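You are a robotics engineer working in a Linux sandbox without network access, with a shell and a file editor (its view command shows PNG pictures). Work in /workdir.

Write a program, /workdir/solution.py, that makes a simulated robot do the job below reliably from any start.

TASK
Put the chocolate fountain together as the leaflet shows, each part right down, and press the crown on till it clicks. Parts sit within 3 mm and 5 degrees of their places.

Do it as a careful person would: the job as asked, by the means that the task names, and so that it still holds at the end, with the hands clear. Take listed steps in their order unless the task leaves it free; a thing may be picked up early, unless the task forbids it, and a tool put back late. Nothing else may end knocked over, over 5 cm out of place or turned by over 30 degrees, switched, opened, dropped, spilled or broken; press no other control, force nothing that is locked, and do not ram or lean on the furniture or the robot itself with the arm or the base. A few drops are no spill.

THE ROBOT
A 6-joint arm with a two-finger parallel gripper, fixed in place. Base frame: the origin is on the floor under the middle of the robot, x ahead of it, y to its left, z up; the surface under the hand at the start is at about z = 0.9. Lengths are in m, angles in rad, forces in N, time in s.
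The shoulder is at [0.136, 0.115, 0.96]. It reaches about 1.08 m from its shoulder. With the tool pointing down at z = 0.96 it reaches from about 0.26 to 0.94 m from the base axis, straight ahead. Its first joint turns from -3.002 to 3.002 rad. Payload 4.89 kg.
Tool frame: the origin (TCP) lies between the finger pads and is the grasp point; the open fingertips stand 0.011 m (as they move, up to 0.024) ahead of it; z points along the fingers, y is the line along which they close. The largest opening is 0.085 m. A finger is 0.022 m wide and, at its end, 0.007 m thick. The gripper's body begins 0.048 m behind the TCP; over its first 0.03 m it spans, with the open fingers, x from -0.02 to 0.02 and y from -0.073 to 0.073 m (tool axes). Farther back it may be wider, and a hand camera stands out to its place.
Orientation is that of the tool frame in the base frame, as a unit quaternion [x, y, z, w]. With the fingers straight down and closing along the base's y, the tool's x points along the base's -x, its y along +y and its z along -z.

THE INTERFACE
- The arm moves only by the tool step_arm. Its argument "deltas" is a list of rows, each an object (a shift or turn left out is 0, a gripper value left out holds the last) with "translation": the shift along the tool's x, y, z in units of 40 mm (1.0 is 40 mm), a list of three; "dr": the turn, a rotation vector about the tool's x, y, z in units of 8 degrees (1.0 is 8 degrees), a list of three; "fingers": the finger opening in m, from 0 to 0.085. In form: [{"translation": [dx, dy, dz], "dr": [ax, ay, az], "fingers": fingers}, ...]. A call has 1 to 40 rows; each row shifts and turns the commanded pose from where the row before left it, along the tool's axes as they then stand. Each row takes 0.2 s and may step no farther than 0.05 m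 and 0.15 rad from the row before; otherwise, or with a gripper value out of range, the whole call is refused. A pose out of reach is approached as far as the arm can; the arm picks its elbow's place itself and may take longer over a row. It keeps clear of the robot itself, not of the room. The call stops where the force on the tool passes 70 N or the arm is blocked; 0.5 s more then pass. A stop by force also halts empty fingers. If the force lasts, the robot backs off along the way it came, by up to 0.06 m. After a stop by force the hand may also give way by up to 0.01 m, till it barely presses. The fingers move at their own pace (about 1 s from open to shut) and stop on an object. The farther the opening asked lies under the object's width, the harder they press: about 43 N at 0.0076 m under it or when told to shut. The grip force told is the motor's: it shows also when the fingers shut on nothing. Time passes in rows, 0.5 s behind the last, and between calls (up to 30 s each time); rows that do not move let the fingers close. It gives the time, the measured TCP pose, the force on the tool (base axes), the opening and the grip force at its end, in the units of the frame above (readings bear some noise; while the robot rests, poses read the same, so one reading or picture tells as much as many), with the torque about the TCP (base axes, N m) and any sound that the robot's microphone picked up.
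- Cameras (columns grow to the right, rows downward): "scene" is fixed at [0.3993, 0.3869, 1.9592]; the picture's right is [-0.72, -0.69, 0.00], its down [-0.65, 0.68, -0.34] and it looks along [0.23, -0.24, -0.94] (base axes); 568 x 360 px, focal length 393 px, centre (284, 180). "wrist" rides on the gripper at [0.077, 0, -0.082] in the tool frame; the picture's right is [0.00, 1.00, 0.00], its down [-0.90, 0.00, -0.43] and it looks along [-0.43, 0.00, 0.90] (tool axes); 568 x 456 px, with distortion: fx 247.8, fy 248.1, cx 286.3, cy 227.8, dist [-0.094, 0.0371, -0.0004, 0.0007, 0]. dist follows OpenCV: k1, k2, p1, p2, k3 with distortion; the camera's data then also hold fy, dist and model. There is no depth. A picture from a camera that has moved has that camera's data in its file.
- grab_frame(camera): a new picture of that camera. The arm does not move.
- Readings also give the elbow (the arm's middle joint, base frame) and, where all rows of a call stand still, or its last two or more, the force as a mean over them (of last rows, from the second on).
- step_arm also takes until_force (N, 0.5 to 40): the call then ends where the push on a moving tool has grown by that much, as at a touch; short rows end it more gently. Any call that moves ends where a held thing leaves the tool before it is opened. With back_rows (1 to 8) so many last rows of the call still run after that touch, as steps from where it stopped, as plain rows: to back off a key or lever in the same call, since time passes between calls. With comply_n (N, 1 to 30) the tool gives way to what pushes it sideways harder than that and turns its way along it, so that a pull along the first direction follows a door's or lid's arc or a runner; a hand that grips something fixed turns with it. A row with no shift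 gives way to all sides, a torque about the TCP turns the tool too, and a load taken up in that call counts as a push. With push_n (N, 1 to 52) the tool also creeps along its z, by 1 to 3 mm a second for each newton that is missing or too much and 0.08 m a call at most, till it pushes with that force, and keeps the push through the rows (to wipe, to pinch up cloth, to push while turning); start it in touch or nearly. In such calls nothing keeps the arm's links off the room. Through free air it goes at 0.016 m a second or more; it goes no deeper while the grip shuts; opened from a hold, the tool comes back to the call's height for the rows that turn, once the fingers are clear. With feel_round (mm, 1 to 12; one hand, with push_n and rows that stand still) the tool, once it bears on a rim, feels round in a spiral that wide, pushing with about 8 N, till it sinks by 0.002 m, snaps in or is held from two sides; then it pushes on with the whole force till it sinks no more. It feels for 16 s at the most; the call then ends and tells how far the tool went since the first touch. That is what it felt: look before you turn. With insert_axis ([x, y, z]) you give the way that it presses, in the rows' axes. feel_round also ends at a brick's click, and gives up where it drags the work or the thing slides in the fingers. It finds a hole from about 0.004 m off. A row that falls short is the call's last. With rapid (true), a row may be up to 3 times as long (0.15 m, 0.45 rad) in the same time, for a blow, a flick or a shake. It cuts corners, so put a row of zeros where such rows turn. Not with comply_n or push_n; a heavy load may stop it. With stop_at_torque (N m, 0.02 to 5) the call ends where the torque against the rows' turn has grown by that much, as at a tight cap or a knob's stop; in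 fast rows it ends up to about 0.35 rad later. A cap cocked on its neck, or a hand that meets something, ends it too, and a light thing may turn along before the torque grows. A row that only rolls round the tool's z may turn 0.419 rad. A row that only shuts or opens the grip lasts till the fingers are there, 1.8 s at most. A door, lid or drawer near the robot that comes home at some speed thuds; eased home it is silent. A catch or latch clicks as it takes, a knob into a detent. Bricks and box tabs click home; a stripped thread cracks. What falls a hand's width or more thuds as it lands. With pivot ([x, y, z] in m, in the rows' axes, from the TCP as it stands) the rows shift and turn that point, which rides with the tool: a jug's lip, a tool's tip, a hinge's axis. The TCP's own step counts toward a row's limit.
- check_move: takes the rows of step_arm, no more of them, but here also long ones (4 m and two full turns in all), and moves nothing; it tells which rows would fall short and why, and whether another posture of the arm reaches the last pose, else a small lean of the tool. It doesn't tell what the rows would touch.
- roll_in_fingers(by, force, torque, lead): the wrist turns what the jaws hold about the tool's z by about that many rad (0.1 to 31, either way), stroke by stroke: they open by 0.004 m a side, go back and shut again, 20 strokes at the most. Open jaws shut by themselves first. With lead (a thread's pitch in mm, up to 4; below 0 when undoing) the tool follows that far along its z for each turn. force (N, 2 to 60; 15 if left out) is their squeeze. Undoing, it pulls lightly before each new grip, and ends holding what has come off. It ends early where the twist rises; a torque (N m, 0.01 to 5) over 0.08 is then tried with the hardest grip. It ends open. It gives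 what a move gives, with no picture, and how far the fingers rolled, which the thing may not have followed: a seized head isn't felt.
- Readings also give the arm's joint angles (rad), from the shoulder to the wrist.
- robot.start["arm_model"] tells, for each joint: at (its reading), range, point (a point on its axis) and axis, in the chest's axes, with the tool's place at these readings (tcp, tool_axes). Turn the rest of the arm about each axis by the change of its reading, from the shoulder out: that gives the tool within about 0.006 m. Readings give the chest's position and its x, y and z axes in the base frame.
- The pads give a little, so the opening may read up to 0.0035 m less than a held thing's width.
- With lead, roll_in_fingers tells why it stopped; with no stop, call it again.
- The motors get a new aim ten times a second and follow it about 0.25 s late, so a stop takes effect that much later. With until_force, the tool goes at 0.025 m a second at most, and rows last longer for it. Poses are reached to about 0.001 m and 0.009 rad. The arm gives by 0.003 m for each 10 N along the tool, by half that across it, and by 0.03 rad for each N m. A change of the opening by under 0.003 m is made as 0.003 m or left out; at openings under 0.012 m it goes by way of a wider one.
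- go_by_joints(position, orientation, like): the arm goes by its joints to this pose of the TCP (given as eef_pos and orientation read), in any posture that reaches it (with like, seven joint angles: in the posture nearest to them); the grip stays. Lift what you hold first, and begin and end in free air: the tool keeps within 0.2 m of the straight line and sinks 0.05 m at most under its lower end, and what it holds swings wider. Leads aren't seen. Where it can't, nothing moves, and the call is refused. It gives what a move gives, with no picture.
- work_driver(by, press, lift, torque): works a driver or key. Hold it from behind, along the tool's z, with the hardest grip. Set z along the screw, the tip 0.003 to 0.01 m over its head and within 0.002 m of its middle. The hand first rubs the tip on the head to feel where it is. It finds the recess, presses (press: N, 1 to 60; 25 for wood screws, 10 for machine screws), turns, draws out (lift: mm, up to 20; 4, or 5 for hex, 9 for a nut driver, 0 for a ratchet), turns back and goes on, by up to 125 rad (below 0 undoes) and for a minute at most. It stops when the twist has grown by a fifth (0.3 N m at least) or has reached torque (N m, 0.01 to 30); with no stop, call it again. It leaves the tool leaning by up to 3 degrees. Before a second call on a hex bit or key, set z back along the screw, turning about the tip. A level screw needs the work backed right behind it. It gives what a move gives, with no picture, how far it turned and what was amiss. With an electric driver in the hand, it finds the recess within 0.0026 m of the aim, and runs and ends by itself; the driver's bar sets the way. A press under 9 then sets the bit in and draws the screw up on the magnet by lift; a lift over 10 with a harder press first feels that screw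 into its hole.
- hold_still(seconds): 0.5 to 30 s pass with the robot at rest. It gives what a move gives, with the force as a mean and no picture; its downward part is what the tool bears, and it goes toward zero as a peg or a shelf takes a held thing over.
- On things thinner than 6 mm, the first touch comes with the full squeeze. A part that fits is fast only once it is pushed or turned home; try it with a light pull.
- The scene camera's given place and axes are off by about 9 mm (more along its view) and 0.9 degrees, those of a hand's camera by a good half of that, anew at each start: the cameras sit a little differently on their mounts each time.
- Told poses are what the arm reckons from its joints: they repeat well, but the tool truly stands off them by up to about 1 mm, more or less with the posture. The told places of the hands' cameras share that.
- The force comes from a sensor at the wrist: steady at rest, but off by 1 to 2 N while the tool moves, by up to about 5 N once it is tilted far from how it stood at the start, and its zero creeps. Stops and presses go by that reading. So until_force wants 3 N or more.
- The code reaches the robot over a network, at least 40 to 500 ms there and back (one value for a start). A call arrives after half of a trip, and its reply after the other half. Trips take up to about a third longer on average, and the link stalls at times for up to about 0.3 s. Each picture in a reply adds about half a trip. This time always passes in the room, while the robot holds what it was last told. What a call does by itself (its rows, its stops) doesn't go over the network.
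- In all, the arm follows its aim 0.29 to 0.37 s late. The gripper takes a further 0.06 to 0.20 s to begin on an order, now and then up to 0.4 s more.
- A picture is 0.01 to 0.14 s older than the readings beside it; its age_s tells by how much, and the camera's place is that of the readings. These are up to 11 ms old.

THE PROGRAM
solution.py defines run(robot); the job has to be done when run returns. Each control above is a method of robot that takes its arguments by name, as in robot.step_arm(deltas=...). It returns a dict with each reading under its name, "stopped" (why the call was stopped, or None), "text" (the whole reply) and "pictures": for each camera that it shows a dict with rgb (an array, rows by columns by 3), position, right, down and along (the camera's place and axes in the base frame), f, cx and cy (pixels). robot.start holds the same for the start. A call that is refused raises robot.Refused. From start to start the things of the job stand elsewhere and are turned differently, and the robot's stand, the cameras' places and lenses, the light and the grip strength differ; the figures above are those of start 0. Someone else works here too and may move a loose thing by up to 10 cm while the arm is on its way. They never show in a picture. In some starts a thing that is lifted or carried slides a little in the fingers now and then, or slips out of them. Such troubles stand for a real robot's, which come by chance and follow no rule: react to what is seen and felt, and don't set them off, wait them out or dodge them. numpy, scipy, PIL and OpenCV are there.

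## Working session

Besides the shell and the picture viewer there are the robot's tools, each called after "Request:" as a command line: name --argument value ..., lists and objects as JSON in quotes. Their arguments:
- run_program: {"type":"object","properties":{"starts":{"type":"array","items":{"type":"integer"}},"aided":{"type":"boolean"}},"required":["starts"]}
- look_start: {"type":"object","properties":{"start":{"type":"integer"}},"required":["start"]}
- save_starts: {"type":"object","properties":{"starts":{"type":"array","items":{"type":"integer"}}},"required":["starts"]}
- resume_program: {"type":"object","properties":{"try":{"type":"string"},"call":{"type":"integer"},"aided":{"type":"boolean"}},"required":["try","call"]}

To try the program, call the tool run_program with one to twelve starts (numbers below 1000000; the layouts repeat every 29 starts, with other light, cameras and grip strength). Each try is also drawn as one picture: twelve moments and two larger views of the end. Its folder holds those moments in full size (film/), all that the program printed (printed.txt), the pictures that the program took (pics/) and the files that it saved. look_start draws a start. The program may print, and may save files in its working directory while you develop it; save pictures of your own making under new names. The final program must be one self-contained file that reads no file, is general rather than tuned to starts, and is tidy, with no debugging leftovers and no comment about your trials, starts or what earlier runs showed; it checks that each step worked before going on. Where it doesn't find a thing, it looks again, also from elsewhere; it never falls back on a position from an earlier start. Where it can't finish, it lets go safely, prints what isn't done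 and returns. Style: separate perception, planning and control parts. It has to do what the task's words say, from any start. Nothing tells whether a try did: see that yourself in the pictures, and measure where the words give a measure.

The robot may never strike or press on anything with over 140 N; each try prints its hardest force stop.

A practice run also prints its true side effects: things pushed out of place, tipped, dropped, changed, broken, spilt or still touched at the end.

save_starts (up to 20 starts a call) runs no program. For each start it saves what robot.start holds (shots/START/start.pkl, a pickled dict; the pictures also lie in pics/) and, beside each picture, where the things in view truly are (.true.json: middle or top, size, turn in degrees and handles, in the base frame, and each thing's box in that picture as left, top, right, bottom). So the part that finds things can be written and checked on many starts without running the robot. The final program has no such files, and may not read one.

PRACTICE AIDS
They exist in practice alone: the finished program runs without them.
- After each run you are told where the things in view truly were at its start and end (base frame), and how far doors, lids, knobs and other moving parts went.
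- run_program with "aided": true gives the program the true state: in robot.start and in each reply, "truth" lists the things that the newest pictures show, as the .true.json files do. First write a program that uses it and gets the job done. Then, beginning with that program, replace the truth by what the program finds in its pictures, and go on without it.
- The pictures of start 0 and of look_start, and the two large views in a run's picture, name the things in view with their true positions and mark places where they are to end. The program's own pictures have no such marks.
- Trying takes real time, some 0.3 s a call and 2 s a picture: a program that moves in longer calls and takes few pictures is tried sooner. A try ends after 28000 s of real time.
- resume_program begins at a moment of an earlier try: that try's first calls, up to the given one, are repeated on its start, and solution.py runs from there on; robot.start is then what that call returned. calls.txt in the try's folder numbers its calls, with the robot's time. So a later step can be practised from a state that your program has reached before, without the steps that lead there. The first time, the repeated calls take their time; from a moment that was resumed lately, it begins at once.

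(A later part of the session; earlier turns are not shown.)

```bash
cd /workdir && cat src/30_planning.py src/40_control.py
```

```text
# ======================================================================== planning

CAMERA = np.array([0.077, 0.0, -0.082])
CLEAR_SIGHT = unit(np.array([-0.16, 0.0, 1.0]))     # the middle of what the fingers leave in view


class Kinematics:
    """The arm, elbow up; joint angles come as rows of six."""

    def __init__(self, start):
        model = start["arm_model"]
        points, axes = np.array(model["point"]), np.array(model["axis"])
        self.shoulder = points[0] + start["chest position"]
        self.upper_arm, self.forearm = (
            norm(across(points[j] - points[i], unit(axes[1]))) for i, j in ((1, 3), (3, 4)))
        self.side = (points[5] - points[0]) @ unit(axes[1])
        self.wrist = abs((points[6] - points[5]) @ unit(axes[5]))
        self.hand = (np.array(model["tcp"]) - points[5]) @ unit(axes[6])
        self.low, self.high = np.array(model["range"])[[0, 1, 3, 4, 5, 6]].T
        self.low[[2, 4]], self.high[4] = (0.2, 0.25), np.pi - 0.25

    @staticmethod
    def _plane(swing):
        zero = np.zeros_like(swing)
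        return (np.stack([np.cos(swing), np.sin(swing), zero], -1),
                np.stack([-np.sin(swing), np.cos(swing), zero], -1))

    def solve(self, p, R):
        """Joint angles for tool poses; NaN where out of reach."""
        x, z = R[..., 0], R[..., 2]
        centre = p - self.hand * z - self.shoulder
        with np.errstate(invalid="ignore"):
            swing = np.arctan2(centre[..., 1], centre[..., 0]) - np.arcsin(self.side / norm(centre[..., :2]))
            out, left = self._plane(swing)
            link = unit(np.cross(z, left))
            first = centre - self.wrist * link
            u, v = (first * out).sum(-1), first[..., 2]
            a, b = self.upper_arm, self.forearm
            elbow = np.arccos((u * u + v * v - a * a - b * b) / (2 * a * b))
            lift = np.arctan2(u, v) - np.arctan2(b * np.sin(elbow), a + b * np.cos(elbow))
            pitch = np.arctan2(-link[..., 2], (link * out).sum(-1))
            roll = np.arctan2((np.cross(-link, x) * z).sum(-1), -(link * x).sum(-1))
            bend = np.arccos((z * left).sum(-1))
        return np.stack([swing, lift, elbow, lift + elbow - pitch, bend, roll], -1)

    def slack(self, joints):
        """How far the nearest joint is from its end; negative where out of reach."""
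        return np.nan_to_num(np.minimum(joints - self.low, self.high - joints).min(-1), nan=-1)

    def place(self, joints):
        """The tool's place and axes, and the elbow and wrist joints' places."""
        swing, lift, elbow, wrist, bend, roll = (joints[..., i, None] for i in range(6))
        out, left = self._plane(swing[..., 0])
        at_elbow = self.shoulder + self.upper_arm * (np.sin(lift) * out + np.cos(lift) * UP)
        first = at_elbow + self.forearm * (np.sin(lift + elbow) * out + np.cos(lift + elbow) * UP)
        pitch = lift + elbow - wrist
        link = np.cos(pitch) * out - np.sin(pitch) * UP
        second = first + self.side * left
        centre = second + self.wrist * link
        z = np.cos(bend) * left + np.sin(bend) * np.cross(left, link)
        x = -np.cos(roll) * link - np.sin(roll) * np.cross(z, link)
        R = np.stack([x, np.cross(z, x), z], -1)
        return centre + self.hand * z, R, (at_elbow, first, second, centre)


def hand_balls(opening):
    """Balls (x, y, z, radius in the tool frame) that cover the pads, and the rest of the hand."""
    y, z = opening / 2 / MM, fingertip(opening) / MM
    pads = [(x, y + 3.5, z - back, 3.5) for x in (-8.5, 0, 8.5) for back in (2.5, 10, 18, 26, 34)]
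    pads += [(x, y + 9, z - back, 5.5) for x in (-4, 4) for back in (11, 21, 31)]
    links = [(x, y + side, z - back, 9) for x in (-6, 6) for side, back in ((11, 42), (22, 43))]
    links += [(x, y + 10 + (5 - y) * k, z - 54 - (26 + z - 54 + 30) * k, 9)
              for x in (-11, 11) for k in (0, 0.33, 0.67)]
    links += [(0, y + 24 + (34 - y) * k, z - 45 - (z + 20) * k, 15) for k in (0.35, 0.7, 1)]
    links += [(x, side, -58, 10) for x in (-11, 11) for side in (8, 26)] + [(0, 30, -80, 24)]
    body = [(0, 0, -100, 41), (0, 0, -135, 44), (0, 0, -170, 44), (0, 0, -205, 44),
            (80, 0, -97, 27), (58, 0, -118, 20)]

    def mirrored(balls):
        return balls + [(a, -b, c, r) for a, b, c, r in balls]
    return np.array(mirrored(pads)) * MM, np.array(mirrored(links) + body) * MM


def body_balls(body, radius=5 * MM):
    """Balls that line the outside of a body."""
    shape, axes = body.shape, shortest_turn(UP, body.axis)
    hull = cv2.convexHull(np.float32(np.r_[shape.corners, shape.corners * [-1, 1]]))[:, 0]
    rings = [a + (b - a) * k for a, b in zip(hull, np.roll(hull, -1, 0)) if min(a[0], b[0]) > 0
             for k in np.linspace(0, 1, 2 + int(norm(b - a) / 0.02))]
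    rings = np.unique(np.round(np.array(rings) / (2 * MM)), axis=0) * 2 * MM
    points = np.array([max(r - radius, 0) * heading(t) + np.clip(h, radius, shape.height - radius) * UP
                       for r, h in rings for t in np.linspace(0, 2 * np.pi, 5 + int(r / (5 * MM)), False)])
    return np.c_[body.foot + points @ axes.T, np.full(len(points), radius)]


@dataclass
class Room:
    """What the hand has to keep clear of."""
    kinematics: Kinematics
    mat: Mat = None
    bodies: dict = field(default_factory=dict)
    unsure: bool = True     # a part may stand anywhere

    def _fixed_distance(self, points):
        """To the counter, and to the space behind and beside the mat where other things stand."""
        z = points[..., 2]
        if self.mat is None:
            return z - (COUNTER_Z + 0.2)
        x, y = np.moveaxis(self.mat.local(points), -1, 0)
        (deep, wide), side = self.mat.half, np.abs(y)
        blocks = [(np.maximum(np.abs(x) - deep, side - wide), MAT_Z),
                  (deep + 0.012 + 0.2 * (z - COUNTER_Z) - x, COUNTER_Z + 0.3),
                  (np.maximum(wide + 0.1 - side, -deep - 0.1 - x), COUNTER_Z + 0.12),
                  (np.maximum(wide + 0.25 - side, -deep - 0.1 - x), COUNTER_Z + 0.45)]
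        if self.unsure:
            blocks.append((-deep - 0.25 - x, MAT_Z + AUGER.height))
        distance = z - COUNTER_Z
        for beside, top in blocks:
            outside = np.hypot(np.maximum(beside, 0), np.maximum(z - top, 0))
            distance = np.minimum(distance, outside + np.minimum(np.maximum(beside, z - top), 0))
        return distance

    def gap(self, points, radii, without=(), fixed=True):
        """The smallest gap between balls (..., n, 3) and the room."""
        distance = self._fixed_distance(points) if fixed else np.full(points.shape[:-1], 1.0)
        for shape, body in self.bodies.items():
            if shape not in without:
                distance = np.minimum(distance, body.distance(points))
        return (distance - radii).min(-1)

    def arm_gap(self, joints):
        """The gap between the arm's links and the room, or the hand."""
        p, R, (elbow, first, second, centre) = self.kinematics.place(joints)
        forearm = np.stack([elbow + (first - elbow) * k for k in np.linspace(0, 1, 9)], -2)
        wrist = np.stack([(first + second) / 2, second, second + 0.25 * (second - centre),
                          (second + centre) / 2, centre, centre - 0.02 * R[..., 2]], -2)
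        gap = np.minimum(self.gap(forearm, np.linspace(0.06, 0.048, 9)), self.gap(wrist, 0.048))
        hand = carried(np.array([[0.08, 0, -0.1], [0, 0.06, -0.06], [0, -0.06, -0.06], [0, 0, 0]]), p, R)
        return np.minimum(gap, norm(hand[..., None, :] - forearm[..., None, :, :]).min((-1, -2)) - 0.09)


def carried(points, p, R):
    """Points of the tool frame in the base frame, for each of many tool poses."""
    return p[..., None, :] + points[:, :3] @ np.swapaxes(R, -1, -2)


@dataclass(frozen=True)
class Step:
    """One picture of the leaflet, with how its part is gripped."""
    shape: Shape
    onto: Shape
    seat: float         # height of its foot over the foot of the part that it sits on
    sleeve: float       # length of the close fit
    width: float        # where it is gripped
    low: float          # height of the fingers' lowest corner on it
    lean: float         # the lean of the hand that suits it best


def _step(shape, onto, seat, sleeve, width, low, lean):
    return Step(shape, onto, seat * MM, sleeve * MM, width * MM, low * MM, lean * DEG)


BASE_GRIP = _step(BASE, None, 0, 0, 32, 71.5, 0)
LEAFLET = (
    _step(BASIN, BASE, 70, 12, 39, 4.5, -40),
    _step(AUGER, BASE, 82, 19, 19.4, 98, 15),
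    _step(LOWER_TOWER, BASIN, 3, 15, 46, 63, -50),
    _step(LARGE_TIER, LOWER_TOWER, 32, 35, 53, 25, -50),
    _step(UPPER_TOWER, LOWER_TOWER, 76, 14, 32, 65, -40),
    _step(MEDIUM_TIER, UPPER_TOWER, 2, 40, 45, 22, -50),
    _step(SMALL_TIER, UPPER_TOWER, 45, 36, 39, 19, -45),
    _step(CROWN, UPPER_TOWER, 88, 10, 52, 11, -35),
)
AZIMUTHS = np.arange(24) * 15 * DEG
PRESS_OPENING = 40 * MM     # puts the fingertips on the crown's rim
FINGER_ROOM = 16 * MM       # how much wider than a part the fingers open


def grip_for(step, lean, back=0.0):
    """The part in the tool's frame, gripped with the hand leant against its axis."""
    sign = 1 if lean >= 0 else -1
    R = tool_axes(0, lean)
    ahead = np.interp(abs(lean) / DEG, [0, 20, 35, 50, 90], [-11, -6, -1, 2.5, 12]) * MM - back
    corner = np.array([sign * ahead, 0, step.low])
    tool = Pose(corner - R @ [sign * 11 * MM, 0, fingertip(step.width)], R)
    return Body(step.shape, np.zeros(3), UP).in_hand(tool)


def tool_poses(held, goal, azimuths=AZIMUTHS):
    """Tool poses that bring a held body to a goal, all round the goal's axis."""
    R = turn(azimuths[:, None] * goal.axis) @ shortest_turn(held.axis, goal.axis)
    return goal.foot - R @ held.foot, R


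def nearest_tool_pose(tool, held, goal):
    """The tool pose that brings a held body to a goal with the least turn."""
    R = shortest_turn(tool.R @ held.axis, goal.axis) @ tool.R
    return Pose(goal.foot - R @ held.foot, R)


def stroke_cost(room, p, R, shifts, opening, touched):
    """How poor straight strokes from tool poses are; infinite where they cannot be made.

    The pads may come close to the shapes in `touched`, and to what those rest on.
    """
    p = p[:, None] + np.asarray(shifts)
    R = np.broadcast_to(R[:, None], p.shape + (3,))
    joints = room.kinematics.solve(p, R)
    slack = room.kinematics.slack(joints).min(1)
    cost = np.full(len(p), np.inf)
    ok = (slack > 0.06) & (np.ptp(np.nan_to_num(joints[..., 5]), axis=1) < 1.5)
    if ok.any():
        p, R, (pads, rest) = p[ok], R[ok], hand_balls(opening)
        pad_gap = room.gap(carried(pads, p, R), pads[:, 3], without=touched).min(1)
        hand_gap = room.gap(carried(rest, p, R), rest[:, 3]).min(1)
        arm_gap = room.arm_gap(joints[ok]).min(1)
        cost[ok] = np.where(
            (pad_gap > 1.5 * MM) & (hand_gap > 3 * MM) & (arm_gap > 12 * MM),
            sum(4 * np.maximum(1 - have / want, 0) ** 2 for have, want in (
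                (pad_gap, 10 * MM), (hand_gap, 18 * MM), (arm_gap, 50 * MM), (slack[ok], 0.4))),
            np.inf)
    return cost, joints[:, 0]


def lift_direction(body):
    return body.axis if body.tilt < 45 * DEG else UP


def hover_height(step, body):
    """How far over its grip the open hand is clear of a part."""
    if body.tilt < 45 * DEG:
        return max(step.shape.height - step.low, 0) + 25 * MM
    return step.shape.radius + 45 * MM


def entry_height(room, goal, stack):
    """How far over its place a part has to be to pass over the stack."""
    return max((room.bodies[shape].top - goal.foot) @ goal.axis for shape in stack) + 12 * MM


def plan_placing(room, step, held, goal, rise, joints):
    """The best tool pose for setting a held part on a goal from `rise` above: (cost, pose, joints)."""
    p, R = tool_poses(held, goal)
    shifts = np.linspace(0, rise + 15 * MM, 2 + int(rise / 0.025))[:, None] * goal.axis
    around = replace(room, bodies={s: b for s, b in room.bodies.items() if s is not step.shape})
    cost, ends = stroke_cost(around, p, R, shifts, step.width + FINGER_ROOM, ())
    cost = cost + 0.1 * np.nan_to_num(np.abs(ends - joints).sum(-1))
    best = np.argmin(cost)
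    return cost[best], Pose(p[best], R[best]), ends[best]


def plan_grip(room, step, goal, rise, joints, shunned=()):
    """The grip that suits both where a part is and where it is to go: (held body, tool pose)."""
    body = room.bodies[step.shape]
    shifts = np.linspace(0, hover_height(step, body), 4)[:, None] * lift_direction(body)
    backs = (0,) if body.tilt < 45 * DEG else (0, 4 * MM, 8 * MM)
    best = (np.inf, None, None)
    for lean, back in product(sorted(np.arange(-75, 76, 5) * DEG, key=lambda a: abs(a - step.lean)), backs):
        misfit = ((lean - step.lean) / (20 * DEG)) ** 2
        misfit = min(misfit, 3 + 0.3 * np.sqrt(misfit)) + back / (6 * MM)
        if misfit > best[0]:
            continue
        held = grip_for(step, lean, back)
        p, R = tool_poses(held, body)
        cost, starts = stroke_cost(room, p, R, shifts, step.width + FINGER_ROOM, (step.shape,))
        cost = cost + misfit + 0.05 * np.nan_to_num(np.abs(starts - joints).sum(-1))
        for pose in shunned:
            cost[(R * pose.R).sum((1, 2)) > 1 + 2 * np.cos(25 * DEG)] += 5
        for i in np.argsort(cost)[:3]:
            if cost[i] < best[0]:
                total = cost[i] + plan_placing(room, step, held, goal, rise, starts[i])[0]
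                if total < best[0]:
                    best = (total, held, Pose(p[i], R[i]))
    if best[1] is None:
        raise Trouble(f"there is no room to grip the {step.shape.name}")
    return best[1:]


def plan_press(room, crown, joints):
    """A tool pose, as upright as the reach allows, with both fingertips on the crown's rim."""
    for lean in np.arange(0, 46, 5) * DEG:
        R = tool_axes(0, lean)
        edge = np.array([11 * MM if lean else 0, 0, fingertip(PRESS_OPENING)])
        p, R = tool_poses(Body(CROWN, np.zeros(3), UP).in_hand(Pose(CROWN.height * UP - R @ edge, R)), crown)
        cost, ends = stroke_cost(room, p, R, [-0.02 * crown.axis * 0, 0.03 * crown.axis], PRESS_OPENING, (CROWN,))
        if cost.min() < 1:
            best = np.argmin(cost + 0.1 * np.nan_to_num(np.abs(ends - joints).sum(-1)))
            return Pose(p[best], R[best])
    raise Trouble("the crown is out of reach")


def moving_balls(opening, held):
    balls = list(hand_balls(opening))
    return np.concatenate(balls + ([] if held is None else [body_balls(held)]))


def plan_lift(room, tool, opening, held, height):
    """A shift that raises a held part out from among its neighbours."""
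    balls = moving_balls(opening, held)
    ways = [UP] + [UP + slant * heading(a) for slant in (0.2, 0.5) for a in AZIMUTHS[::2]]
    p = tool.p + np.array(ways)[:, None] * np.linspace(0.2, 1, 6)[:, None] * height
    R = np.broadcast_to(tool.R, p.shape + (3,))
    gap = room.gap(carried(balls, p, R), balls[:, 3], without=(held.shape,), fixed=False).min(1)
    merit = np.minimum(gap, 15 * MM) - 5 * MM * norm(np.array(ways)[:, :2])
    merit -= room.kinematics.slack(room.kinematics.solve(p, R)).min(1) < 0.02
    return ways[np.argmax(merit)] * height


def plan_route(room, start, goal, opening, held=None):
    """Joint angles to pass through, in straight lines, from one tool pose to another."""
    kinematics, balls = room.kinematics, moving_balls(opening, held)
    without = () if held is None else (held.shape,)

    def gaps(joints):
        p, R, _ = kinematics.place(joints)
        return np.minimum(room.gap(carried(balls, p, R), balls[:, 3], without), room.arm_gap(joints) - 5 * MM), p

    def detours(pose):
        inward = -unit(pose.p * [1, 1, 0])
        shifts = [rise * UP + back * inward for back in (0, 0.08, 0.2, 0.35) for rise in (0, 0.05, 0.11, 0.18, 0.27)]
        joints = kinematics.solve(pose.p + np.array(shifts), np.tile(pose.R, (len(shifts), 1, 1)))
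        return joints[(kinematics.slack(joints) > 0.02) | (np.arange(len(shifts)) == 0)]

    leaving, arriving = detours(start), detours(goal)
    ends = np.array([leaving[0], arriving[0]])
    if np.isnan(ends).any():
        raise Trouble("a pose is out of reach")
    end_gaps, end_places = gaps(ends)
    shortfalls = {}

    def shortfall(a, b):
        """By how much a leg comes closer to things than it should; its ends may lie close."""
        key = a.tobytes() + b.tobytes()
        if key not in shortfalls:
            gap, p = gaps(np.linspace(a, b, 2 + int(travel(a, b) / 0.015)))
            near_ends = end_gaps - 2 * MM + 0.15 * norm(p[:, None] - end_places)
            shortfalls[key] = max(0.0, np.max(np.minimum(near_ends.min(1), 30 * MM) - gap))
        return shortfalls[key]

    def travel(a, b):
        return np.abs(b - a) @ [0.8, 0.7, 0.4, 0.25, 0.25, 0.1]

    routes = [(ends[0], a, b, ends[1]) for a, b in product(leaving, arriving)]
    routes.sort(key=lambda route: sum(map(travel, route, route[1:])))
    best = (np.inf, None)
    for route in routes:
        worst = max(shortfall(*route[:2]), shortfall(*route[2:]))
        if worst < best[0]:
            best = min(best, (max(worst, shortfall(*route[1:3])), route), key=lambda item: item[0])
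        if best[0] == 0:
            break
    if best[0] > 12 * MM:
        raise Trouble("there is no clear way for the arm")
    return best[1]


def plan_sight(room, target, distance, azimuth, lean, opening):
    """A clear tool pose that looks at a point from about the way asked, or None."""
    options = np.array(list(product((1, 1.2, 1.45), np.arange(-4, 5) * 15 * DEG, np.arange(-3, 4) * 10 * DEG)))
    R = np.array([tool_axes(azimuth + a, lean + b) for _, a, b in options])
    p = target - R @ CAMERA - options[:, :1] * distance * (R @ CLEAR_SIGHT)
    cost, _ = stroke_cost(room, p, R, [np.zeros(3)], opening, ())
    cost = 3 * cost + np.abs(options - [1, 0, 0]) @ [2.5, 1, 2]
    best = np.argmin(cost)
    return Pose(p[best], R[best]) if np.isfinite(cost[best]) else None


# ======================================================================== control

class Stopped(Trouble):
    """A move ended before its goal."""


class Arm:
    """The robot's controls, in poses of the base frame."""

    def __init__(self, robot, room):
        self.robot, self.room = robot, room
        self.mount = Mount()
        self.held = None
        self.sounds = []
        self._read(robot.start)
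        self.aim = self.tool

    def _read(self, reply):
        self.tool = Pose(np.array(reply["eef_pos"], float), Rotation.from_quat(reply["orientation"]).as_matrix())
        self.force = np.array(reply.get("mean force", reply["contact_force"]), float)
        self.opening = reply["opening"]
        self.sounds += [line for line in reply["text"].splitlines() if line.startswith(("sound", "heard"))]

    @property
    def joints(self):
        return self.room.kinematics.solve(self.aim.p, self.aim.R)

    def follow(self, poses, **options):
        """Step through poses, one a row; gives why the arm stopped early, or None."""
        for first in range(0, len(poses), 40):
            rows = []
            for pose in poses[first:first + 40]:
                rows.append({"translation": ((pose.p - self.aim.p) @ self.aim.R / 0.04).tolist(),
                             "dr": (rotvec_of(self.aim.R.T @ pose.R) / (8 * DEG)).tolist()})
                self.aim = pose
            reply = self.robot.step_arm(deltas=rows, **options)
            self._read(reply)
            if reply["stopped"]:
                self.aim = self.tool
                return reply["stopped"]
        return None

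    def line(self, goal, stride=0.02, **options):
        """Move straight to a pose; gives why the arm stopped early, or None."""
        start = self.aim
        twist = rotvec_of(goal.R @ start.R.T)
        count = int(max(norm(goal.p - start.p) / stride, norm(twist) / 0.1)) + 1
        return self.follow([Pose(start.p + k * (goal.p - start.p), turn(k * twist) @ start.R)
                            for k in np.arange(1, count + 1) / count], **options)

    def move(self, goal, stride=0.02, **options):
        """Move straight to a pose that nothing should be in the way of."""
        why = self.line(goal, stride, **options)
        if why:
            raise Stopped(why)

    def travel(self, goal):
        """Go to a pose by a way that keeps clear of the room."""
        route = plan_route(self.room, self.aim, goal, self.opening, self.held)
        joints = np.concatenate([np.linspace(a, b, 200) for a, b in zip(route, route[1:])])
        p, R, _ = self.room.kinematics.place(joints)
        twist = Rotation.from_matrix(R[1:] @ R[:-1].transpose(0, 2, 1)).magnitude()
        rows = np.r_[0, np.cumsum(np.maximum(norm(np.diff(p, axis=0)) / 0.03, twist / 0.1))]
        marks = np.linspace(0, rows[-1], int(rows[-1]) + 2)[1:-1]
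        why = self.follow([Pose(p[i], R[i]) for i in np.searchsorted(rows, marks)] + [goal])
        if why:
            raise Stopped(why)
        self.settle(goal)

    def settle(self, goal, within=1.2 * MM):
        """Take out what is left between the pose reached and a goal in free air."""
        if norm(self.tool.p - goal.p) > within or norm(rotvec_of(goal.R @ self.tool.R.T)) > 0.6 * DEG:
            self.aim = self.tool
            self.move(goal)

    def fingers(self, opening):
        self._read(self.robot.step_arm(deltas=[{"fingers": float(np.clip(opening, 0, 0.085))}]))

    def rest(self, seconds=0.5):
        """Stand still; gives the mean force."""
        self._read(self.robot.hold_still(seconds=seconds))
        return self.force

    def look(self):
        picture = self.robot.grab_frame(camera="wrist")["pictures"]["wrist"]
        return View(picture, self.mount, self.tool, self.opening)

    def look_from_above(self):
        return View(self.robot.grab_frame(camera="scene")["pictures"]["scene"], Mount())
```

```bash
cd /workdir && cat src/50_task.py dev/harness.py; ls src dev
```

```text
# ======================================================================== looking about

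class Scout:
    """Moves the camera about and keeps the room's bodies up to date."""

    def __init__(self, arm, room):
        self.arm, self.room = arm, room
        self.stack = [BASE]
        self.stack_views = []

    def others(self, *shapes):
        return [body for shape, body in self.room.bodies.items() if shape not in shapes]

    def look_at(self, target, distance, azimuth, lean):
        """A list with one view of a point, or an empty one if the hand cannot get there."""
        pose = plan_sight(self.room, target, distance, azimuth * DEG, lean * DEG, self.arm.opening)
        if pose is None:
            return []
        self.arm.travel(pose)
        return [self.arm.look()]

    def tour(self, stops):
        """Views of points (x, y) of the mat, each with a distance, azimuth and lean."""
        return [view for x, y, *way in stops for view in self.look_at(self.room.mat.point(x, y), *way)]

    def survey(self):
        """Find the mat, the base, the camera's mount and the parts."""
        room = self.room
        room.mat = find_mat([self.arm.look_from_above()])
        views = self.tour(TOURS[0][:3])
        room.mat = find_mat(views)
        _, base = detect(BASE, [0], red_spots(views, room.mat), views, room.mat, [])
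        views += self.tour(TOURS[0][3:4])
        views += self.look_at(base.middle, 0.24, 150, -45)
        views += self.look_at(base.middle, 0.27, 0, 40)
        views += self.tour(TOURS[0][4:])
        views += self.look_at(base.middle, 0.24, -120, -35)
        room.bodies[BASE] = calibrate(base, views)
        room.mat = find_mat(views[:3])
        room.bodies.update(find_parts(SHAPES[1:], views, room.mat, self.others(), 0.08))
        bodies = fit([resting(body, room.mat) for body in self.others()], views, calibrate=True)
        room.bodies.update((body.shape, body) for body in bodies)
        print(' mount', self.arm.mount.error * [1e3, 1e3, 1e3, 57.3, 57.3, 57.3])  # dbg
        self.search()

    def search(self):
        """Look all round for the parts whose places are not known."""
        room = self.room
        for stops, margin in zip(TOURS, (0.08, 0.2, 0.3)):
            missing = [shape for shape in SHAPES if shape not in room.bodies]
            room.unsure = bool(missing)
            if not missing:
                return
            room.bodies.update(find_parts(missing, self.tour(stops), room.mat, self.others(), margin))
        room.unsure = len(room.bodies) < len(SHAPES)

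    def refit(self, shape, views):
        """Update a loose part from close views; forget it if they do not show it there."""
        before = self.room.bodies.pop(shape)
        body, = fit([resting(before, self.room.mat)], views, self.others(), (6, 4, 3, 2, 2, 1.5))
        score = support(body, views, self.others())
        print('  refit', shape.name, round(score, 2), (body.middle - before.middle) * 1e3, round(body.tilt / DEG, 1))  # dbg
        if score > PLAUSIBLE:
            self.room.bodies[shape] = body
        return score > PLAUSIBLE

    def inspect(self, shape):
        """Look closely at a loose part, and find it anew if it has been moved."""
        for _ in range(3):
            self.search()
            if shape not in self.room.bodies:
                break
            body = self.room.bodies[shape]
            azimuth = self.bearing(body.middle)
            views = self.look_at(body.middle, 0.28, azimuth, 10)
            if body.tilt > 3 * DEG:
                views += self.look_at(body.middle, 0.22, azimuth + 70, 10)
            if self.refit(shape, views):
                return views
        raise Trouble(f"the {shape.name} is not to be found")

    def bearing(self, point):
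        """The direction from the shoulder to a point, in degrees."""
        x, y, _ = point - self.room.kinematics.shoulder
        return np.arctan2(y, x) / DEG

    def seat(self, step):
        """Where a part belongs."""
        return Body(step.shape, self.room.bodies[step.onto].at(step.seat), self.room.bodies[BASE].axis)

    def seated_guess(self, shape, shift):
        """A part of the stack may be off sideways, but hardly in height or tilt."""
        tilt = (2 if shape is AUGER else 0.1) * DEG
        return Guess(self.room.bodies[shape], np.array([shift, shift, 0.2 * MM]), tilt)

    def measure_stack(self, shapes):
        """Look at the stack from two sides and update some of its parts."""
        top = self.room.bodies[self.stack[-1]].middle
        azimuth = self.bearing(top)
        views = self.look_at(top, 0.22, azimuth + 50, 25) + self.look_at(top, 0.22, azimuth - 50, 25)
        self.stack_views = views
        bodies = fit([self.seated_guess(shape, 2 * MM) for shape in shapes], views, self.others(*shapes))
        for body in bodies:  # dbg
            print('  stack', body.shape.name, (body.top - self.room.bodies[body.shape].top) * 1e3, 'off base', (body.top - self.room.bodies[BASE].foot)[:2] * 1e3, round(support(body, views, self.others(body.shape)), 2))  # dbg
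        self.room.bodies.update((body.shape, body) for body in bodies)
        return views

    def seating_error(self, step, views):
        """How far a part stands over its seat, and how far it leans."""
        body, seat = self.room.bodies[step.shape], self.seat(step)
        body, = fit([Guess(body, 3 * MM, 3 * DEG)], views, self.others(step.shape), (6, 4, 3, 2, 2, 1.5))
        return (body.foot - seat.foot) @ seat.axis, angle_between(body.axis, seat.axis)


TOURS = (
    [(-0.08, y, 0.46, 0, 10) for y in (-0.25, 0, 0.25)] + [(-0.08, 0.22, 0.36, 80, 22), (-0.08, -0.22, 0.36, -80, 22)],
    [(x, y, 0.42, 60 * np.sign(y), 0) for x, y in ((0, -0.35), (-0.25, -0.3), (-0.25, 0), (-0.25, 0.3), (0, 0.35))],
    [(x, y, 0.34, 0, -10) for x in (0.05, -0.2) for y in np.sign(x) * np.linspace(-0.45, 0.45, 5)],
)


# ======================================================================== the job

class Job:
    def __init__(self, robot):
        self.room = Room(Kinematics(robot.start))
        self.arm = Arm(robot, self.room)
        self.scout = Scout(self.arm, self.room)
        self.shunned = {shape: [] for shape in SHAPES}

    # -------------------------------------------------------------------- handling

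    def grip(self, step, held, pose, rise):
        """From `rise` above, take a part with the fingers round it as planned."""
        arm, shape = self.arm, step.shape
        pose = nearest_tool_pose(pose, held, self.room.bodies[shape])
        arm.move(pose.shifted(rise * 0.9))
        arm.move(pose, until_force=5)
        print('  at grip', (arm.tool.p - pose.p) @ pose.R * 1e3, arm.force)  # dbg
        arm.fingers(0)
        print('  closed', round(arm.opening * 1e3, 1), arm.force)  # dbg
        if abs(arm.opening - step.width + 1.5 * MM) > 4 * MM:
            raise Trouble(f"the fingers missed the {shape.name}")
        held = self.room.bodies.pop(shape).in_hand(arm.tool)
        axis = unit(held.axis * [1, 0, 1])
        arm.held = Body(shape, held.at(step.low) * [1, 0, 1] - step.low * axis, axis, held=True)

    def check_hold(self, step):
        """See where the held part is between the pads; gives the view."""
        arm = self.arm
        if arm.opening < 4 * MM:
            raise Trouble(f"the {step.shape.name} slipped out")
        view = arm.look()
        score, held = find_in_hand(arm.held, step.low + 5 * MM, [view], self.scout.others())
        print('  held', (held.middle - arm.held.middle) * 1e3, round(angle_between(held.axis, arm.held.axis) / DEG, 1), round(score, 2), 'open', round(arm.opening * 1e3, 1), truth_error(held.in_room(arm.tool)))  # dbg
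        DEBUG.append((view, [held, *[self.room.bodies[s] for s in self.scout.stack if s in self.room.bodies]]))  # dbg
        arm.held = held
        return view

    def pick(self, step):
        arm, room, scout, shape = self.arm, self.room, self.scout, step.shape
        views = scout.inspect(shape)
        goal = scout.seat(step)
        held, pose = plan_grip(room, step, goal, entry_height(room, goal, scout.stack), arm.joints, self.shunned[shape])
        print('  grip lean', round(np.arctan2(-held.axis[0], -held.axis[2]) / DEG), 'z', pose.R[:, 2])  # dbg
        rise = lift_direction(room.bodies[shape]) * hover_height(step, room.bodies[shape])
        arm.fingers(step.width + FINGER_ROOM)
        arm.travel(pose.shifted(rise))
        if not scout.refit(shape, views + [arm.look()]):
            raise Trouble(f"the {shape.name} has been moved")
        self.grip(step, held, pose, rise)
        arm.move(arm.aim.shifted(plan_lift(room, arm.aim, arm.opening, arm.held, 30 * MM)), stride=0.008)
        self.check_hold(step)

    def lower(self, goal, height, **options):
        """Bring the held part to a height over a goal, allowing for how the arm lags its aim."""
        arm = self.arm
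        lag = across(arm.held.in_room(arm.aim).foot - arm.held.in_room(arm.tool).foot, goal.axis)
        lag *= min(1.0, 1.5 * MM / max(norm(lag), 1e-9))
        why = arm.line(nearest_tool_pose(arm.aim, arm.held, goal).shifted(height * goal.axis + lag), **options)
        print('  lower', round(height * 1e3), 'lag', lag[:2] * 1e3, 'err', (arm.held.in_room(arm.tool).foot - goal.at(height)) * 1e3, arm.force)  # dbg
        return why

    def height_over(self, goal):
        return (self.arm.held.in_room(self.arm.tool).foot - goal.foot) @ goal.axis

    def set_on(self, step):
        arm, room, scout = self.arm, self.room, self.scout
        goal = scout.seat(step)
        rise = entry_height(room, goal, scout.stack)
        cost, pose, _ = plan_placing(room, step, arm.held, goal, rise, arm.joints)
        print('  place cost', round(cost, 2), 'z', pose.R[:, 2])  # dbg
        if not np.isfinite(cost):
            raise Trouble(f"the {step.shape.name} cannot be set on as it is held")
        arm.travel(pose.shifted(rise * goal.axis))
        self.check_hold(step)
        rise_now = max(self.height_over(goal), step.sleeve + 8 * MM)
        self.lower(goal, rise_now - 2 * MM)
        for attempt in range(3):
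            if self.lower(goal, step.sleeve + 5 * MM, until_force=4):
                raise Trouble(f"the {step.shape.name} met something")
            view = self.check_hold(step)
            onto, = fit([scout.seated_guess(step.onto, 1 * MM)], [view], [arm.held, *scout.others()], (3, 2, 2, 1.5))  # dbg
            print('  onto now', (onto.top - room.bodies[step.onto].top) * 1e3, round(support(onto, [view], [arm.held, *scout.others()]), 2), truth_error(room.bodies[step.onto]))  # dbg
            self.lower(goal, step.sleeve + 2 * MM, until_force=4)
            self.lower(goal, -4 * MM, until_force=6)
            self.check_hold(step)
            print('  height', round(self.height_over(goal) * 1e3, 1), 'tilt', round(angle_between(arm.held.in_room(arm.tool).axis, goal.axis) / DEG, 1))  # dbg
            if self.height_over(goal) < (step.sleeve if step.shape is CROWN else 3.5 * MM):
                break
            arm.move(arm.aim.shifted((step.sleeve + 10 * MM - self.height_over(goal)) * goal.axis), stride=0.005)
        else:
            raise Trouble(f"the {step.shape.name} does not go down")
        room.bodies[step.shape] = goal
        scout.stack.append(step.shape)
        arm.fingers(step.width + FINGER_ROOM)
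        arm.held = None
        arm.move(arm.aim.shifted((entry_height(room, goal, scout.stack) - step.low + 10 * MM) * goal.axis))
        arm.fingers(0.085)
        views = scout.measure_stack({step.shape, step.onto})
        print('  seating', np.array(scout.seating_error(step, views)) * [1e3, 57.3], truth_error(room.bodies[step.shape]))  # dbg
        DEBUG.append((views[0], [room.bodies[s] for s in scout.stack]))  # dbg

    def press_crown(self):
        arm, room = self.arm, self.room
        crown = room.bodies[CROWN]
        pose = plan_press(room, crown, arm.joints)
        arm.fingers(PRESS_OPENING)
        arm.travel(pose.shifted(25 * MM * crown.axis))
        arm.line(pose.shifted(-12 * MM * crown.axis), until_force=4)
        print('  touch', (arm.tool.p - pose.p) * 1e3, arm.force, pose.R[:, 2])  # dbg
        give = pose.R @ np.diag([0.15, 0.15, 0.3]) @ pose.R.T * MM
        for _ in range(14):
            arm.move(arm.aim.shifted(-give @ crown.axis * 5))
            print('  press', (arm.tool.p - pose.p) * 1e3, arm.force, arm.opening)  # dbg
            if arm.force @ crown.axis > 50:
                break
        arm.move(pose.shifted(30 * MM * crown.axis))
        arm.fingers(0.085)
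        views = self.scout.measure_stack({CROWN, UPPER_TOWER})
        print('  seating', np.array(self.scout.seating_error(LEAFLET[-1], views)) * [1e3, 57.3], truth_error(room.bodies[CROWN]))  # dbg
        DEBUG.append((views[0], [room.bodies[s] for s in self.scout.stack]))  # dbg

    def recover(self):
        arm = self.arm
        if arm.held is not None and arm.opening > 4 * MM:
            raise SystemExit("holding")
        arm.held = None
        arm.fingers(max(arm.opening + FINGER_ROOM, 0.04))
        arm.move(arm.aim.shifted(0.06 * UP))
        arm.fingers(0.085)

    def do(self):
        self.scout.survey()
        troubles = 0
        while troubles < 4 and len(self.scout.stack) < len(SHAPES):
            step = LEAFLET[len(self.scout.stack) - 1]
            print(' ' + step.shape.name)  # dbg
            try:
                self.pick(step)
                self.set_on(step)
            except Trouble as trouble:
                print(f"{step.shape.name}: {trouble}")
                troubles += 1
                self.recover()
        if CROWN in self.scout.stack:
            self.press_crown()


def run(robot):
    Job(robot).do()


# ---- development harness
import pickle as _pk, time as _time, traceback as _tb
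_real_run = run
LOG = []
DEBUG = []
def _overlay(view, bodies):
    im = np.uint8(np.clip(view.image, 0, 255))[:, :, ::-1].copy()
    im = cv2.resize(im, None, fx=2, fy=2, interpolation=cv2.INTER_CUBIC)
    for b in bodies:
        e = outline(view, b, bodies, 4)
        if not len(e.uv): continue
        off, w = find_edges(view, e, 2)
        for p, o, k in zip(e.uv, off, w):
            cv2.circle(im, tuple(np.int32(((p + .5) * 2 - .5) * 16).tolist()), 16, (0, 255, 0) if k > 0 and abs(o) < .7 else (0, 0, 255), -1, cv2.LINE_AA, 4)
    return im[::-1, ::-1]
_NAMES={'base':'fountain base','basin':'fountain basin','crown':'fountain crown'}
def truth_error(body):
    for n, kw, o in LOG[::-1]:
        if n == 'grab_frame':
            for t in o.get('truth') or []:
                if t['name'] == _NAMES.get(body.shape.name, body.shape.name):
                    return f"TRUTH {(body.middle - t['centre']) * 1e3} {body.tilt / DEG:.1f}/{t['tilt']}"
            return ''
class _Spy:
    def __init__(s, r):
        s._r = r; s.start = r.start; s.Refused = r.Refused; s.n = 0
    def __getattr__(s, name):
        f = getattr(s._r, name)
        def g(**kw):
            o = f(**kw); s.n += 1
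            LOG.append((name, kw, {k: v for k, v in o.items()}))
            if o.get('stopped') and 'as much as was asked' not in o['stopped']: print(f'[call {s.n} stopped: {o["stopped"][:110]}]')
            for l in o.get('text', '').splitlines():
                if 'sound' in l or 'heard' in l or 'click' in l or 'thud' in l: print(f'[call {s.n} {l}]')
            return o
        return g
_print = print
_out = []
def print(*a, **k):
    _out.append(' '.join(str(x) for x in a))
    if VERBOSE or not _out[-1].startswith(' '): _print(*a, **k)
VERBOSE = False
def run(robot):
    np.set_printoptions(precision=2, suppress=True, linewidth=200)
    t = _time.process_time()
    try:
        _real_run(_Spy(robot))
    finally:
        _pk.dump((robot.start, LOG), open('log.pkl', 'wb'))
        open('dbg.txt', 'w').write('\n'.join(_out) + '\n')
        for i, (v, b) in enumerate(DEBUG): cv2.imwrite(f'dbg_{i:02d}.jpg', _overlay(v, b))
        _print('cpu', round(_time.process_time() - t))
dev:
common.py
dims.py
geo.py
harness.py
logs.py
shapes0.py
t1.py
t10.py
t2.py
t3.py
t4.py
t5.py
t6.py
t7.py
t8.py
t9.py

src:
10_models.py
20_perception.py
30_planning.py
40_control.py
50_task.py
```

```bash
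cd /workdir && cat dev/common.py dev/logs.py dev/t9.py; ls runs runs/010_start4 | head -80; cat runs/010_start4/dbg.txt 2>/dev/null || find runs/010_start4 -name dbg.txt; cat tmp/dm.py; nproc
```

```text
import sys,glob,pickle,json,types,os
import numpy as np,cv2
np.set_printoptions(precision=2,suppress=True,linewidth=160)
def load_src():
    m=types.ModuleType('S');sys.modules['S']=m
    src=''.join(open(f).read() for f in sorted(glob.glob('/workdir/src/*.py')))
    open('/workdir/tmp/_S.py','w').write(src)
    exec(compile(src,'/workdir/tmp/_S.py','exec'),m.__dict__);return m
S=load_src()
def overlay(view,bodies,scale=2,crop=None,mask=True):
    im=np.uint8(np.clip(view.image,0,255))[:,:,::-1].copy()
    if mask:
        e=cv2.morphologyEx(np.uint8(view.free),cv2.MORPH_GRADIENT,np.ones((2,2),np.uint8))>0; im[e]=(255,0,255)
    im=cv2.resize(im,None,fx=scale,fy=scale,interpolation=cv2.INTER_CUBIC)
    for b in bodies:
        e=S.outline(view,b,bodies)
        if not len(e.uv): continue
        off,w=S.find_edges(view,e,2)
        for p,o,k in zip(e.uv,off,w):
            cv2.circle(im,tuple(np.int32(((p+.5)*scale-.5)*16).tolist()),14,(0,255,0) if k>0 and abs(o)<.7 else (0,0,255),-1,cv2.LINE_AA,4)
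    if crop: im=im[int(crop[1]*scale):int(crop[3]*scale),int(crop[0]*scale):int(crop[2]*scale)]
    return im[::-1,::-1].copy()
def tile(ims,out,cols=3):
    ims=list(ims)
    while len(ims)%cols: ims.append(ims[0]*0)
    cv2.imwrite(out,np.vstack([np.hstack(ims[i:i+cols]) for i in range(0,len(ims),cols)]))
from common import *
from scipy.spatial.transform import Rotation
NAMES={'fountain base':S.BASE,'fountain basin':S.BASIN,'auger':S.AUGER,'lower tower':S.LOWER_TOWER,'upper tower':S.UPPER_TOWER,'large tier':S.LARGE_TIER,'medium tier':S.MEDIUM_TIER,'small tier':S.SMALL_TIER,'fountain crown':S.CROWN}
def load(run):
    start,log=pickle.load(open(f'/workdir/runs/{run}/log.pkl','rb'))
    mount=S.Mount();views=[];scene=[];last=start
    for i,(n,kw,o) in enumerate(log):
        if n=='grab_frame':
            if kw['camera']=='wrist':
                v=S.View(o['pictures']['wrist'],mount,S.Pose(np.array(last['eef_pos']),Rotation.from_quat(last['orientation']).as_matrix()),last['opening']);v.call=i+1;v.truth=o.get('truth');views.append(v)
            else: scene.append(S.View(o['pictures']['scene'],S.Mount()))
        elif 'eef_pos' in o: last=o
    return start,log,views,scene
from logs import *
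import time
start,log,views,scene=load('009_start4')
views[0].mount.error=np.array([-1.86,-2.03,-6.69,-0.56,0.09,0.24])/[1e3,1e3,1e3,57.3,57.3,57.3]
for v in views: v.update()
V={v.call:v for v in views}
ims=[]
for k,lean,calls in [(0,-35,(27,29,32)),(1,15,(52,54,57)),(2,-50,(77,80,83)),(3,-45,(103,106,109)),(4,-35,(129,132))]:
    step=S.LEAFLET[k];held=S.grip_for(step,lean*S.DEG)
    for c in calls:
        v=V[c];tr=[t for t in v.truth if NAMES.get(t['name']) is step.shape][0]
        S.DEBUG_HAND=c in(106,132)
        t=time.time();s,held=S.find_in_hand(held,step.low+5e-3,[v],[])
        print(c,step.shape.name,round(s,2),'err',(held.in_room(v.tool).middle-tr['centre'])*1e3,'tilt',round(held.in_room(v.tool).tilt/S.DEG,1),tr['tilt'],'hand',held.middle*1e3,round(np.arctan2(held.axis[0],-held.axis[2])/S.DEG,1),round(time.time()-t,1))
runs:
002_start1
004_start1
005_start4
006_start6
007_start21
007_start8
008_start0
008_start11
008_start12
008_start15
008_start16
008_start2
008_start23
008_start26
008_start5
008_start6
008_start7
008_start9
009_start4
010_start10
010_start3
010_start4

runs/010_start4:
calls.txt
dbg.txt
dbg_00.jpg
dbg_01.jpg
dbg_02.jpg
dbg_03.jpg
dbg_04.jpg
dbg_05.jpg
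dbg_06.jpg
dbg_07.jpg
film
film.png
log.pkl
pics
printed.txt
solution.py
     detect basin True 0.86
     detect large tier True 0.86
     detect medium tier True 0.89
     detect small tier True 0.82
     detect lower tower True 0.81
     detect upper tower True 0.71
     detect crown True 0.79
     detect auger True 0.8
 mount [-1.93 -1.99 -6.76 -0.57  0.09  0.27]
 basin
  refit basin 0.88 [ 0.15  0.19 -0.49] 0.3
  grip lean -35 z [ 0.55 -0.14 -0.82]
  refit basin 0.87 [-0.39 -0.32 -0.33] 1.2
  at grip [-0.85  0.32 -0.65] [-0.2  1.3  0.5]
  closed 38.0 [-0.34  1.35  0.81]
  held [-1.35  0.01 -1.35] 1.1 0.86 open 38.3 TRUTH [-0.44  0.31 -0.71] 1.2/1
  place cost 0.86 z [ 0.39 -0.39 -0.83]
  held [-0.77 -0.18  0.01] 0.2 0.93 open 38.3 TRUTH [-0.23  0.58 -0.75] 0.2/0
  lower 41 lag [ 0.15 -0.02] err [-0.15 -0.62  0.29] [-0.2  0.3 -0.3]
  lower 17 lag [0.3 0.6] err [0.35 0.47 0.28] [-1.2 -0.2 -0.4]
  held [0.13 0.11 0.11] 0.2 0.88 open 38.3 TRUTH [-0.31  0.3  -0.38] 0.3/0
  onto now [ 0.87 -0.35 -0.  ] 0.31 TRUTH [0.3  2.   0.37] 0.0/0
  lower 14 lag [-0.04  0.14] err [ 0.55 -0.16  0.65] [-0.1 -0.2 -1.1]
  lower -4 lag [-0.59  0.3 ] err [-0.78 -1.22 10.36] [-2.  -3.2 -2.5]
  held [-0.25  0.14 -0.76] 2.6 0.89 open 37.7 TRUTH [-1.    0.28 -0.78] 2.9/3
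  height 6.9 tilt 2.9
  lower 17 lag [-1.09 -1.03] err [0.07 0.31 1.55] [-0.3 -0.1 -0.5]
  held [-0.2  -0.21  0.31] 0.1 0.89 open 37.7 TRUTH [-0.59  0.23 -0.45] 0.7/1
  onto now [ 0.5  -0.27 -0.  ] 0.24 TRUTH [0.3  2.   0.37] 0.0/0
  lower 14 lag [-0.98 -1.13] err [0.2  0.33 0.99] [-0.3  0.1 -1.1]
  lower -4 lag [-0.94 -1.17] err [ 0.4  -0.38 12.79] [ 0.3 -0.1 -1.3]
  held [ 0.24  0.27 -0.12] 0.1 0.9 open 37.7 TRUTH [-0.48  0.13 -0.62] 0.5/1
  height 9.0 tilt 0.5
  lower 17 lag [ 0.1  -0.81] err [ 0.19 -0.21  0.32] [-0.1  0.  -1.1]
  held [-3.79 -0.2   5.12] 1.2 0.85 open 37.7 TRUTH [-0.78  0.42 -0.65] 1.2/0
  onto now [ 0.75 -0.13 -0.  ] 0.3 TRUTH [0.3  2.   0.37] 0.0/0
  lower 14 lag [-0.08 -0.58] err [ 0.06 -0.33  0.54] [ 0.8 -0.1 -1.7]
  lower -4 lag [-0.14 -0.26] err [-0.14 -0.62 11.74] [ 0.1 -0.4 -1.6]
  held [ 0.36 -0.05 -0.22] 0.6 0.91 open 37.7 TRUTH [-0.65  0.27 -0.53] 0.6/1
  height 8.1 tilt 0.7
basin: the basin does not go down
import sys,cv2,numpy as np,glob
run=sys.argv[1];idx=[int(x) for x in sys.argv[2].split(',')];cols=int(sys.argv[3]) if len(sys.argv)>3 else 3
ims=[cv2.imread(f'/workdir/runs/{run}/dbg_{i:02d}.jpg') for i in idx]
ims=[im[20:720,218:918] for im in ims]
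if len(sys.argv)>4: ims=[cv2.resize(i,None,fx=float(sys.argv[4]),fy=float(sys.argv[4]),interpolation=cv2.INTER_AREA) for i in ims]
while len(ims)%cols: ims.append(ims[0]*0)
cv2.imwrite('/workdir/tmp/a.png',np.vstack([np.hstack(ims[i:i+cols]) for i in range(0,len(ims),cols)]))
2
```

View /workdir/start0/pics/000_scene.png

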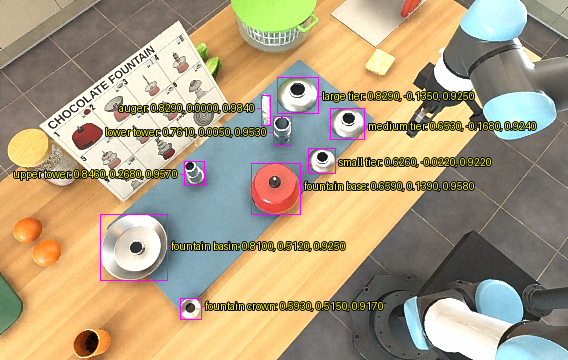

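```bash
cd /workdir && cat runs/010_start3/dbg.txt | cut -c1-170 | sed -n 9,200p; python3 tmp/dm.py 010_start10 1,2,6,7,11,12,16,17,21,22,26,27 4 0.6
```

```text
     detect upper tower False 0.55
     detect crown False 0.73
 mount [2.44 5.75 8.87 0.25 0.46 0.05]
 basin
  refit basin 0.84 [ 0.6   0.73 -0.11] 0.0
  grip lean -35 z [-0.    0.57 -0.82]
  refit basin 0.76 [-0.01 -0.31 -0.09] 0.1
  at grip [ 0.67 -0.73  0.23] [-0.7 -0.1 -1.4]
  closed 38.8 [-0.73 -0.11 -1.18]
  held [-0.61  0.46 -0.04] 0.2 0.77 open 38.8 TRUTH [ 0.46 -1.08 -0.88] 0.2/0
  place cost 0.58 z [ 0.15  0.55 -0.82]
  held [-1.16 -0.02 -0.6 ] 0.2 0.71 open 38.4 TRUTH [-0.02 -0.62 -0.75] 0.1/0
  lower 41 lag [-0.33 -0.26] err [0.13 0.05 0.8 ] [-0.2 -0.2 -3.2]
  lower 17 lag [-0.46 -0.31] err [0.58 0.45 0.65] [-0.8 -0.7 -3.6]
  held [ 0.26 -0.2   0.14] 0.1 0.71 open 38.4 TRUTH [ 0.45 -0.9  -0.92] 0.3/0
  onto now [ 0.17  0.12 -0.  ] 0.31 TRUTH [-0.08  0.26  0.4 ] 0.1/0
  lower 14 lag [-1.04 -0.76] err [-0.24 -0.35  1.18] [-0.5  0.1 -3.3]
  lower -4 lag [-0.79 -0.41] err [-0.26 -0.31  3.49] [-0.7 -0.7 -1.1]
  held [-0.07  0.04 -0.18] 0.2 0.79 open 38.4 TRUTH [-0.33 -1.15 -0.  ] 0.1/0
  height -0.4 tilt 0.3
  stack base [0.19 0.18 0.09] off base [0.4 0.2] 0.43
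  stack basin [-0.01  0.86 -0.12] off base [0.21 0.88] 0.74
  seating [-0.36  0.47] TRUTH [-0.01  0.08  0.28] 0.2/0
 auger
  refit auger 0.68 [ 0.26 -0.17  0.06] 0.3
  grip lean 15 z [ 0.26  0.06 -0.96]
  refit auger 0.79 [-0.14 -0.14  0.  ] 0.3
  at grip [-0.11  0.1   0.41] [0.4 0.2 0.3]
  closed 19.6 [0.27 0.06 0.2 ]
  held [-0.69  0.1   0.87] 0.6 0.72 open 19.6 TRUTH [ 0.96  0.23 -0.86] 0.3/0
  place cost 0.05 z [ 0.23  0.13 -0.96]
  held [-0.67  0.01  0.59] 0.6 0.56 open 19.6 TRUTH [ 0.96  0.31 -1.54] 1.0/1
  lower 32 lag [-0.53 -0.93] err [ 0.81 -0.67 -0.35] [ 0.4  0.2 -0.7]
  lower 24 lag [-1.35 -0.26] err [ 0.03 -0.14 -0.05] [ 0.1 -0.1 -0.7]
  held [-0.39  0.12  0.37] 0.4 0.59 open 19.6 TRUTH [ 1.63  0.46 -1.32] 0.4/1
  onto now [ 0.33 -0.18  0.  ] 0.0 TRUTH [0.11 0.45 0.48] 0.1/0
  lower 21 lag [-1.38 -0.11] err [-1.18  0.12  0.29] [ 0.3 -0.7 -0.4]
  lower -4 lag [-0.2  -0.24] err [0.48 0.27 2.72] [-0.3  0.3  0.1]
  held [ 1.64  0.   -0.06] 1.5 0.61 open 19.6 TRUTH [ 0.62  0.71 -1.7 ] 1.7/1
  height -1.7 tilt 1.6
  stack auger [-0.97 -0.36 -0.11] off base [-0.48 -0.32] 0.75
  stack base [ 0.14 -0.34  0.  ] off base [ 0.35 -0.32] 0.29
  seating [-0.8   0.28] TRUTH [-0.19  0.2  -0.12] 0.2/0
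 lower tower
  refit lower tower 0.7 [ 0.26 -0.16  0.12] 0.0
  grip lean -50 z [ 0.    0.77 -0.64]
  refit lower tower 0.82 [-0.02 -0.16 -0.13] 0.0
  at grip [0.09 1.07 0.09] [-0.5 -0.6 -1.5]
  closed 45.6 [-0.44 -0.81 -1.45]
  held [-0.06  0.51  0.42] 0.4 0.7 open 45.6 TRUTH [ 0.61 -0.79 -0.76] 0.3/0
  place cost 0.08 z [-0.    0.77 -0.64]
  held [-0.16 -0.49  0.16] 0.5 0.84 open 45.6 TRUTH [ 0.2  -0.4  -0.08] 0.5/0
  lower 171 lag [-0.3   0.66] err [-0.26  0.65 -0.7 ] [-1.  -0.7 -3.1]
  lower 20 lag [-0.05  0.01] err [ 0.46 -0.92 -0.06] [-0.3 -0.6 -2.7]
  held [-0.07 -0.02  3.  ] 2.8 0.75 open 45.6 TRUTH [-0.49  1.33 -3.25] 2.9/0
  onto now [-0.2  -1.15 -0.13] 0.78 TRUTH [-0.01  0.08  0.28] 0.2/0
  lower 17 lag [-0.5   0.93] err [0.83 0.39 0.23] [-1.  -0.2 -3.1]
  lower -4 lag [-1.33  0.54] err [ 0.99  0.21 17.24] [-0.8  0.  -1.7]
  held [ 1.98 -0.08 -0.43] 2.0 0.7 open 45.6 TRUTH [-0.28  3.27 -1.24] 2.0/3
  height 15.0 tilt 2.1
  lower 20 lag [0.84 0.06] err [ 0.23 -0.54  0.39] [-0.7 -0.3 -2. ]
  held [ 6.77 -0.05  9.21] 15.1 0.79 open 45.6 TRUTH [ 0.27 13.95 -2.54] 14.9/5
  onto now [-0.19 -1.02 -0.07] 0.8 TRUTH [-0.01  0.08  0.28] 0.2/0
  lower 17 lag [0.64 0.6 ] err [-0.42 14.91  1.29] [-1.1 -0.5 -2.6]
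  lower -4 lag [0. 0.] err [ 0.68 11.68 16.76] [-0.5  0.3 -1.2]
  held [ -7.73  -0.01 -12.04] 16.9 0.8 open 45.2 TRUTH [-0.   -2.68  0.32] 10.5/7
  height 18.3 tilt 10.5
  lower 20 lag [0.37 0.15] err [0.52 0.23 0.31] [-0.5  0.5 -2.4]
  held [ 3.49 -0.32  3.48] 6.8 0.7 open 45.2 TRUTH [0.17 2.   0.29] 7.1/4
  onto now [ 0.12 -1.34 -0.09] 0.77 TRUTH [-0.01  0.08  0.28] 0.2/0
  lower 17 lag [-0.14 -0.08] err [-0.68 -0.08 -0.06] [-0.6 -0.2 -2.1]
  lower -4 lag [0.54 0.01] err [-0.61 -0.37 20.04] [-0.1 -0.4 -0.9]
  held [-0.61 -0.04 -0.05] 0.6 0.75 open 45.2 TRUTH [-0.5   0.92 -0.55] 0.4/3
  height 15.7 tilt 0.3
lower tower: the lower tower does not go down
```

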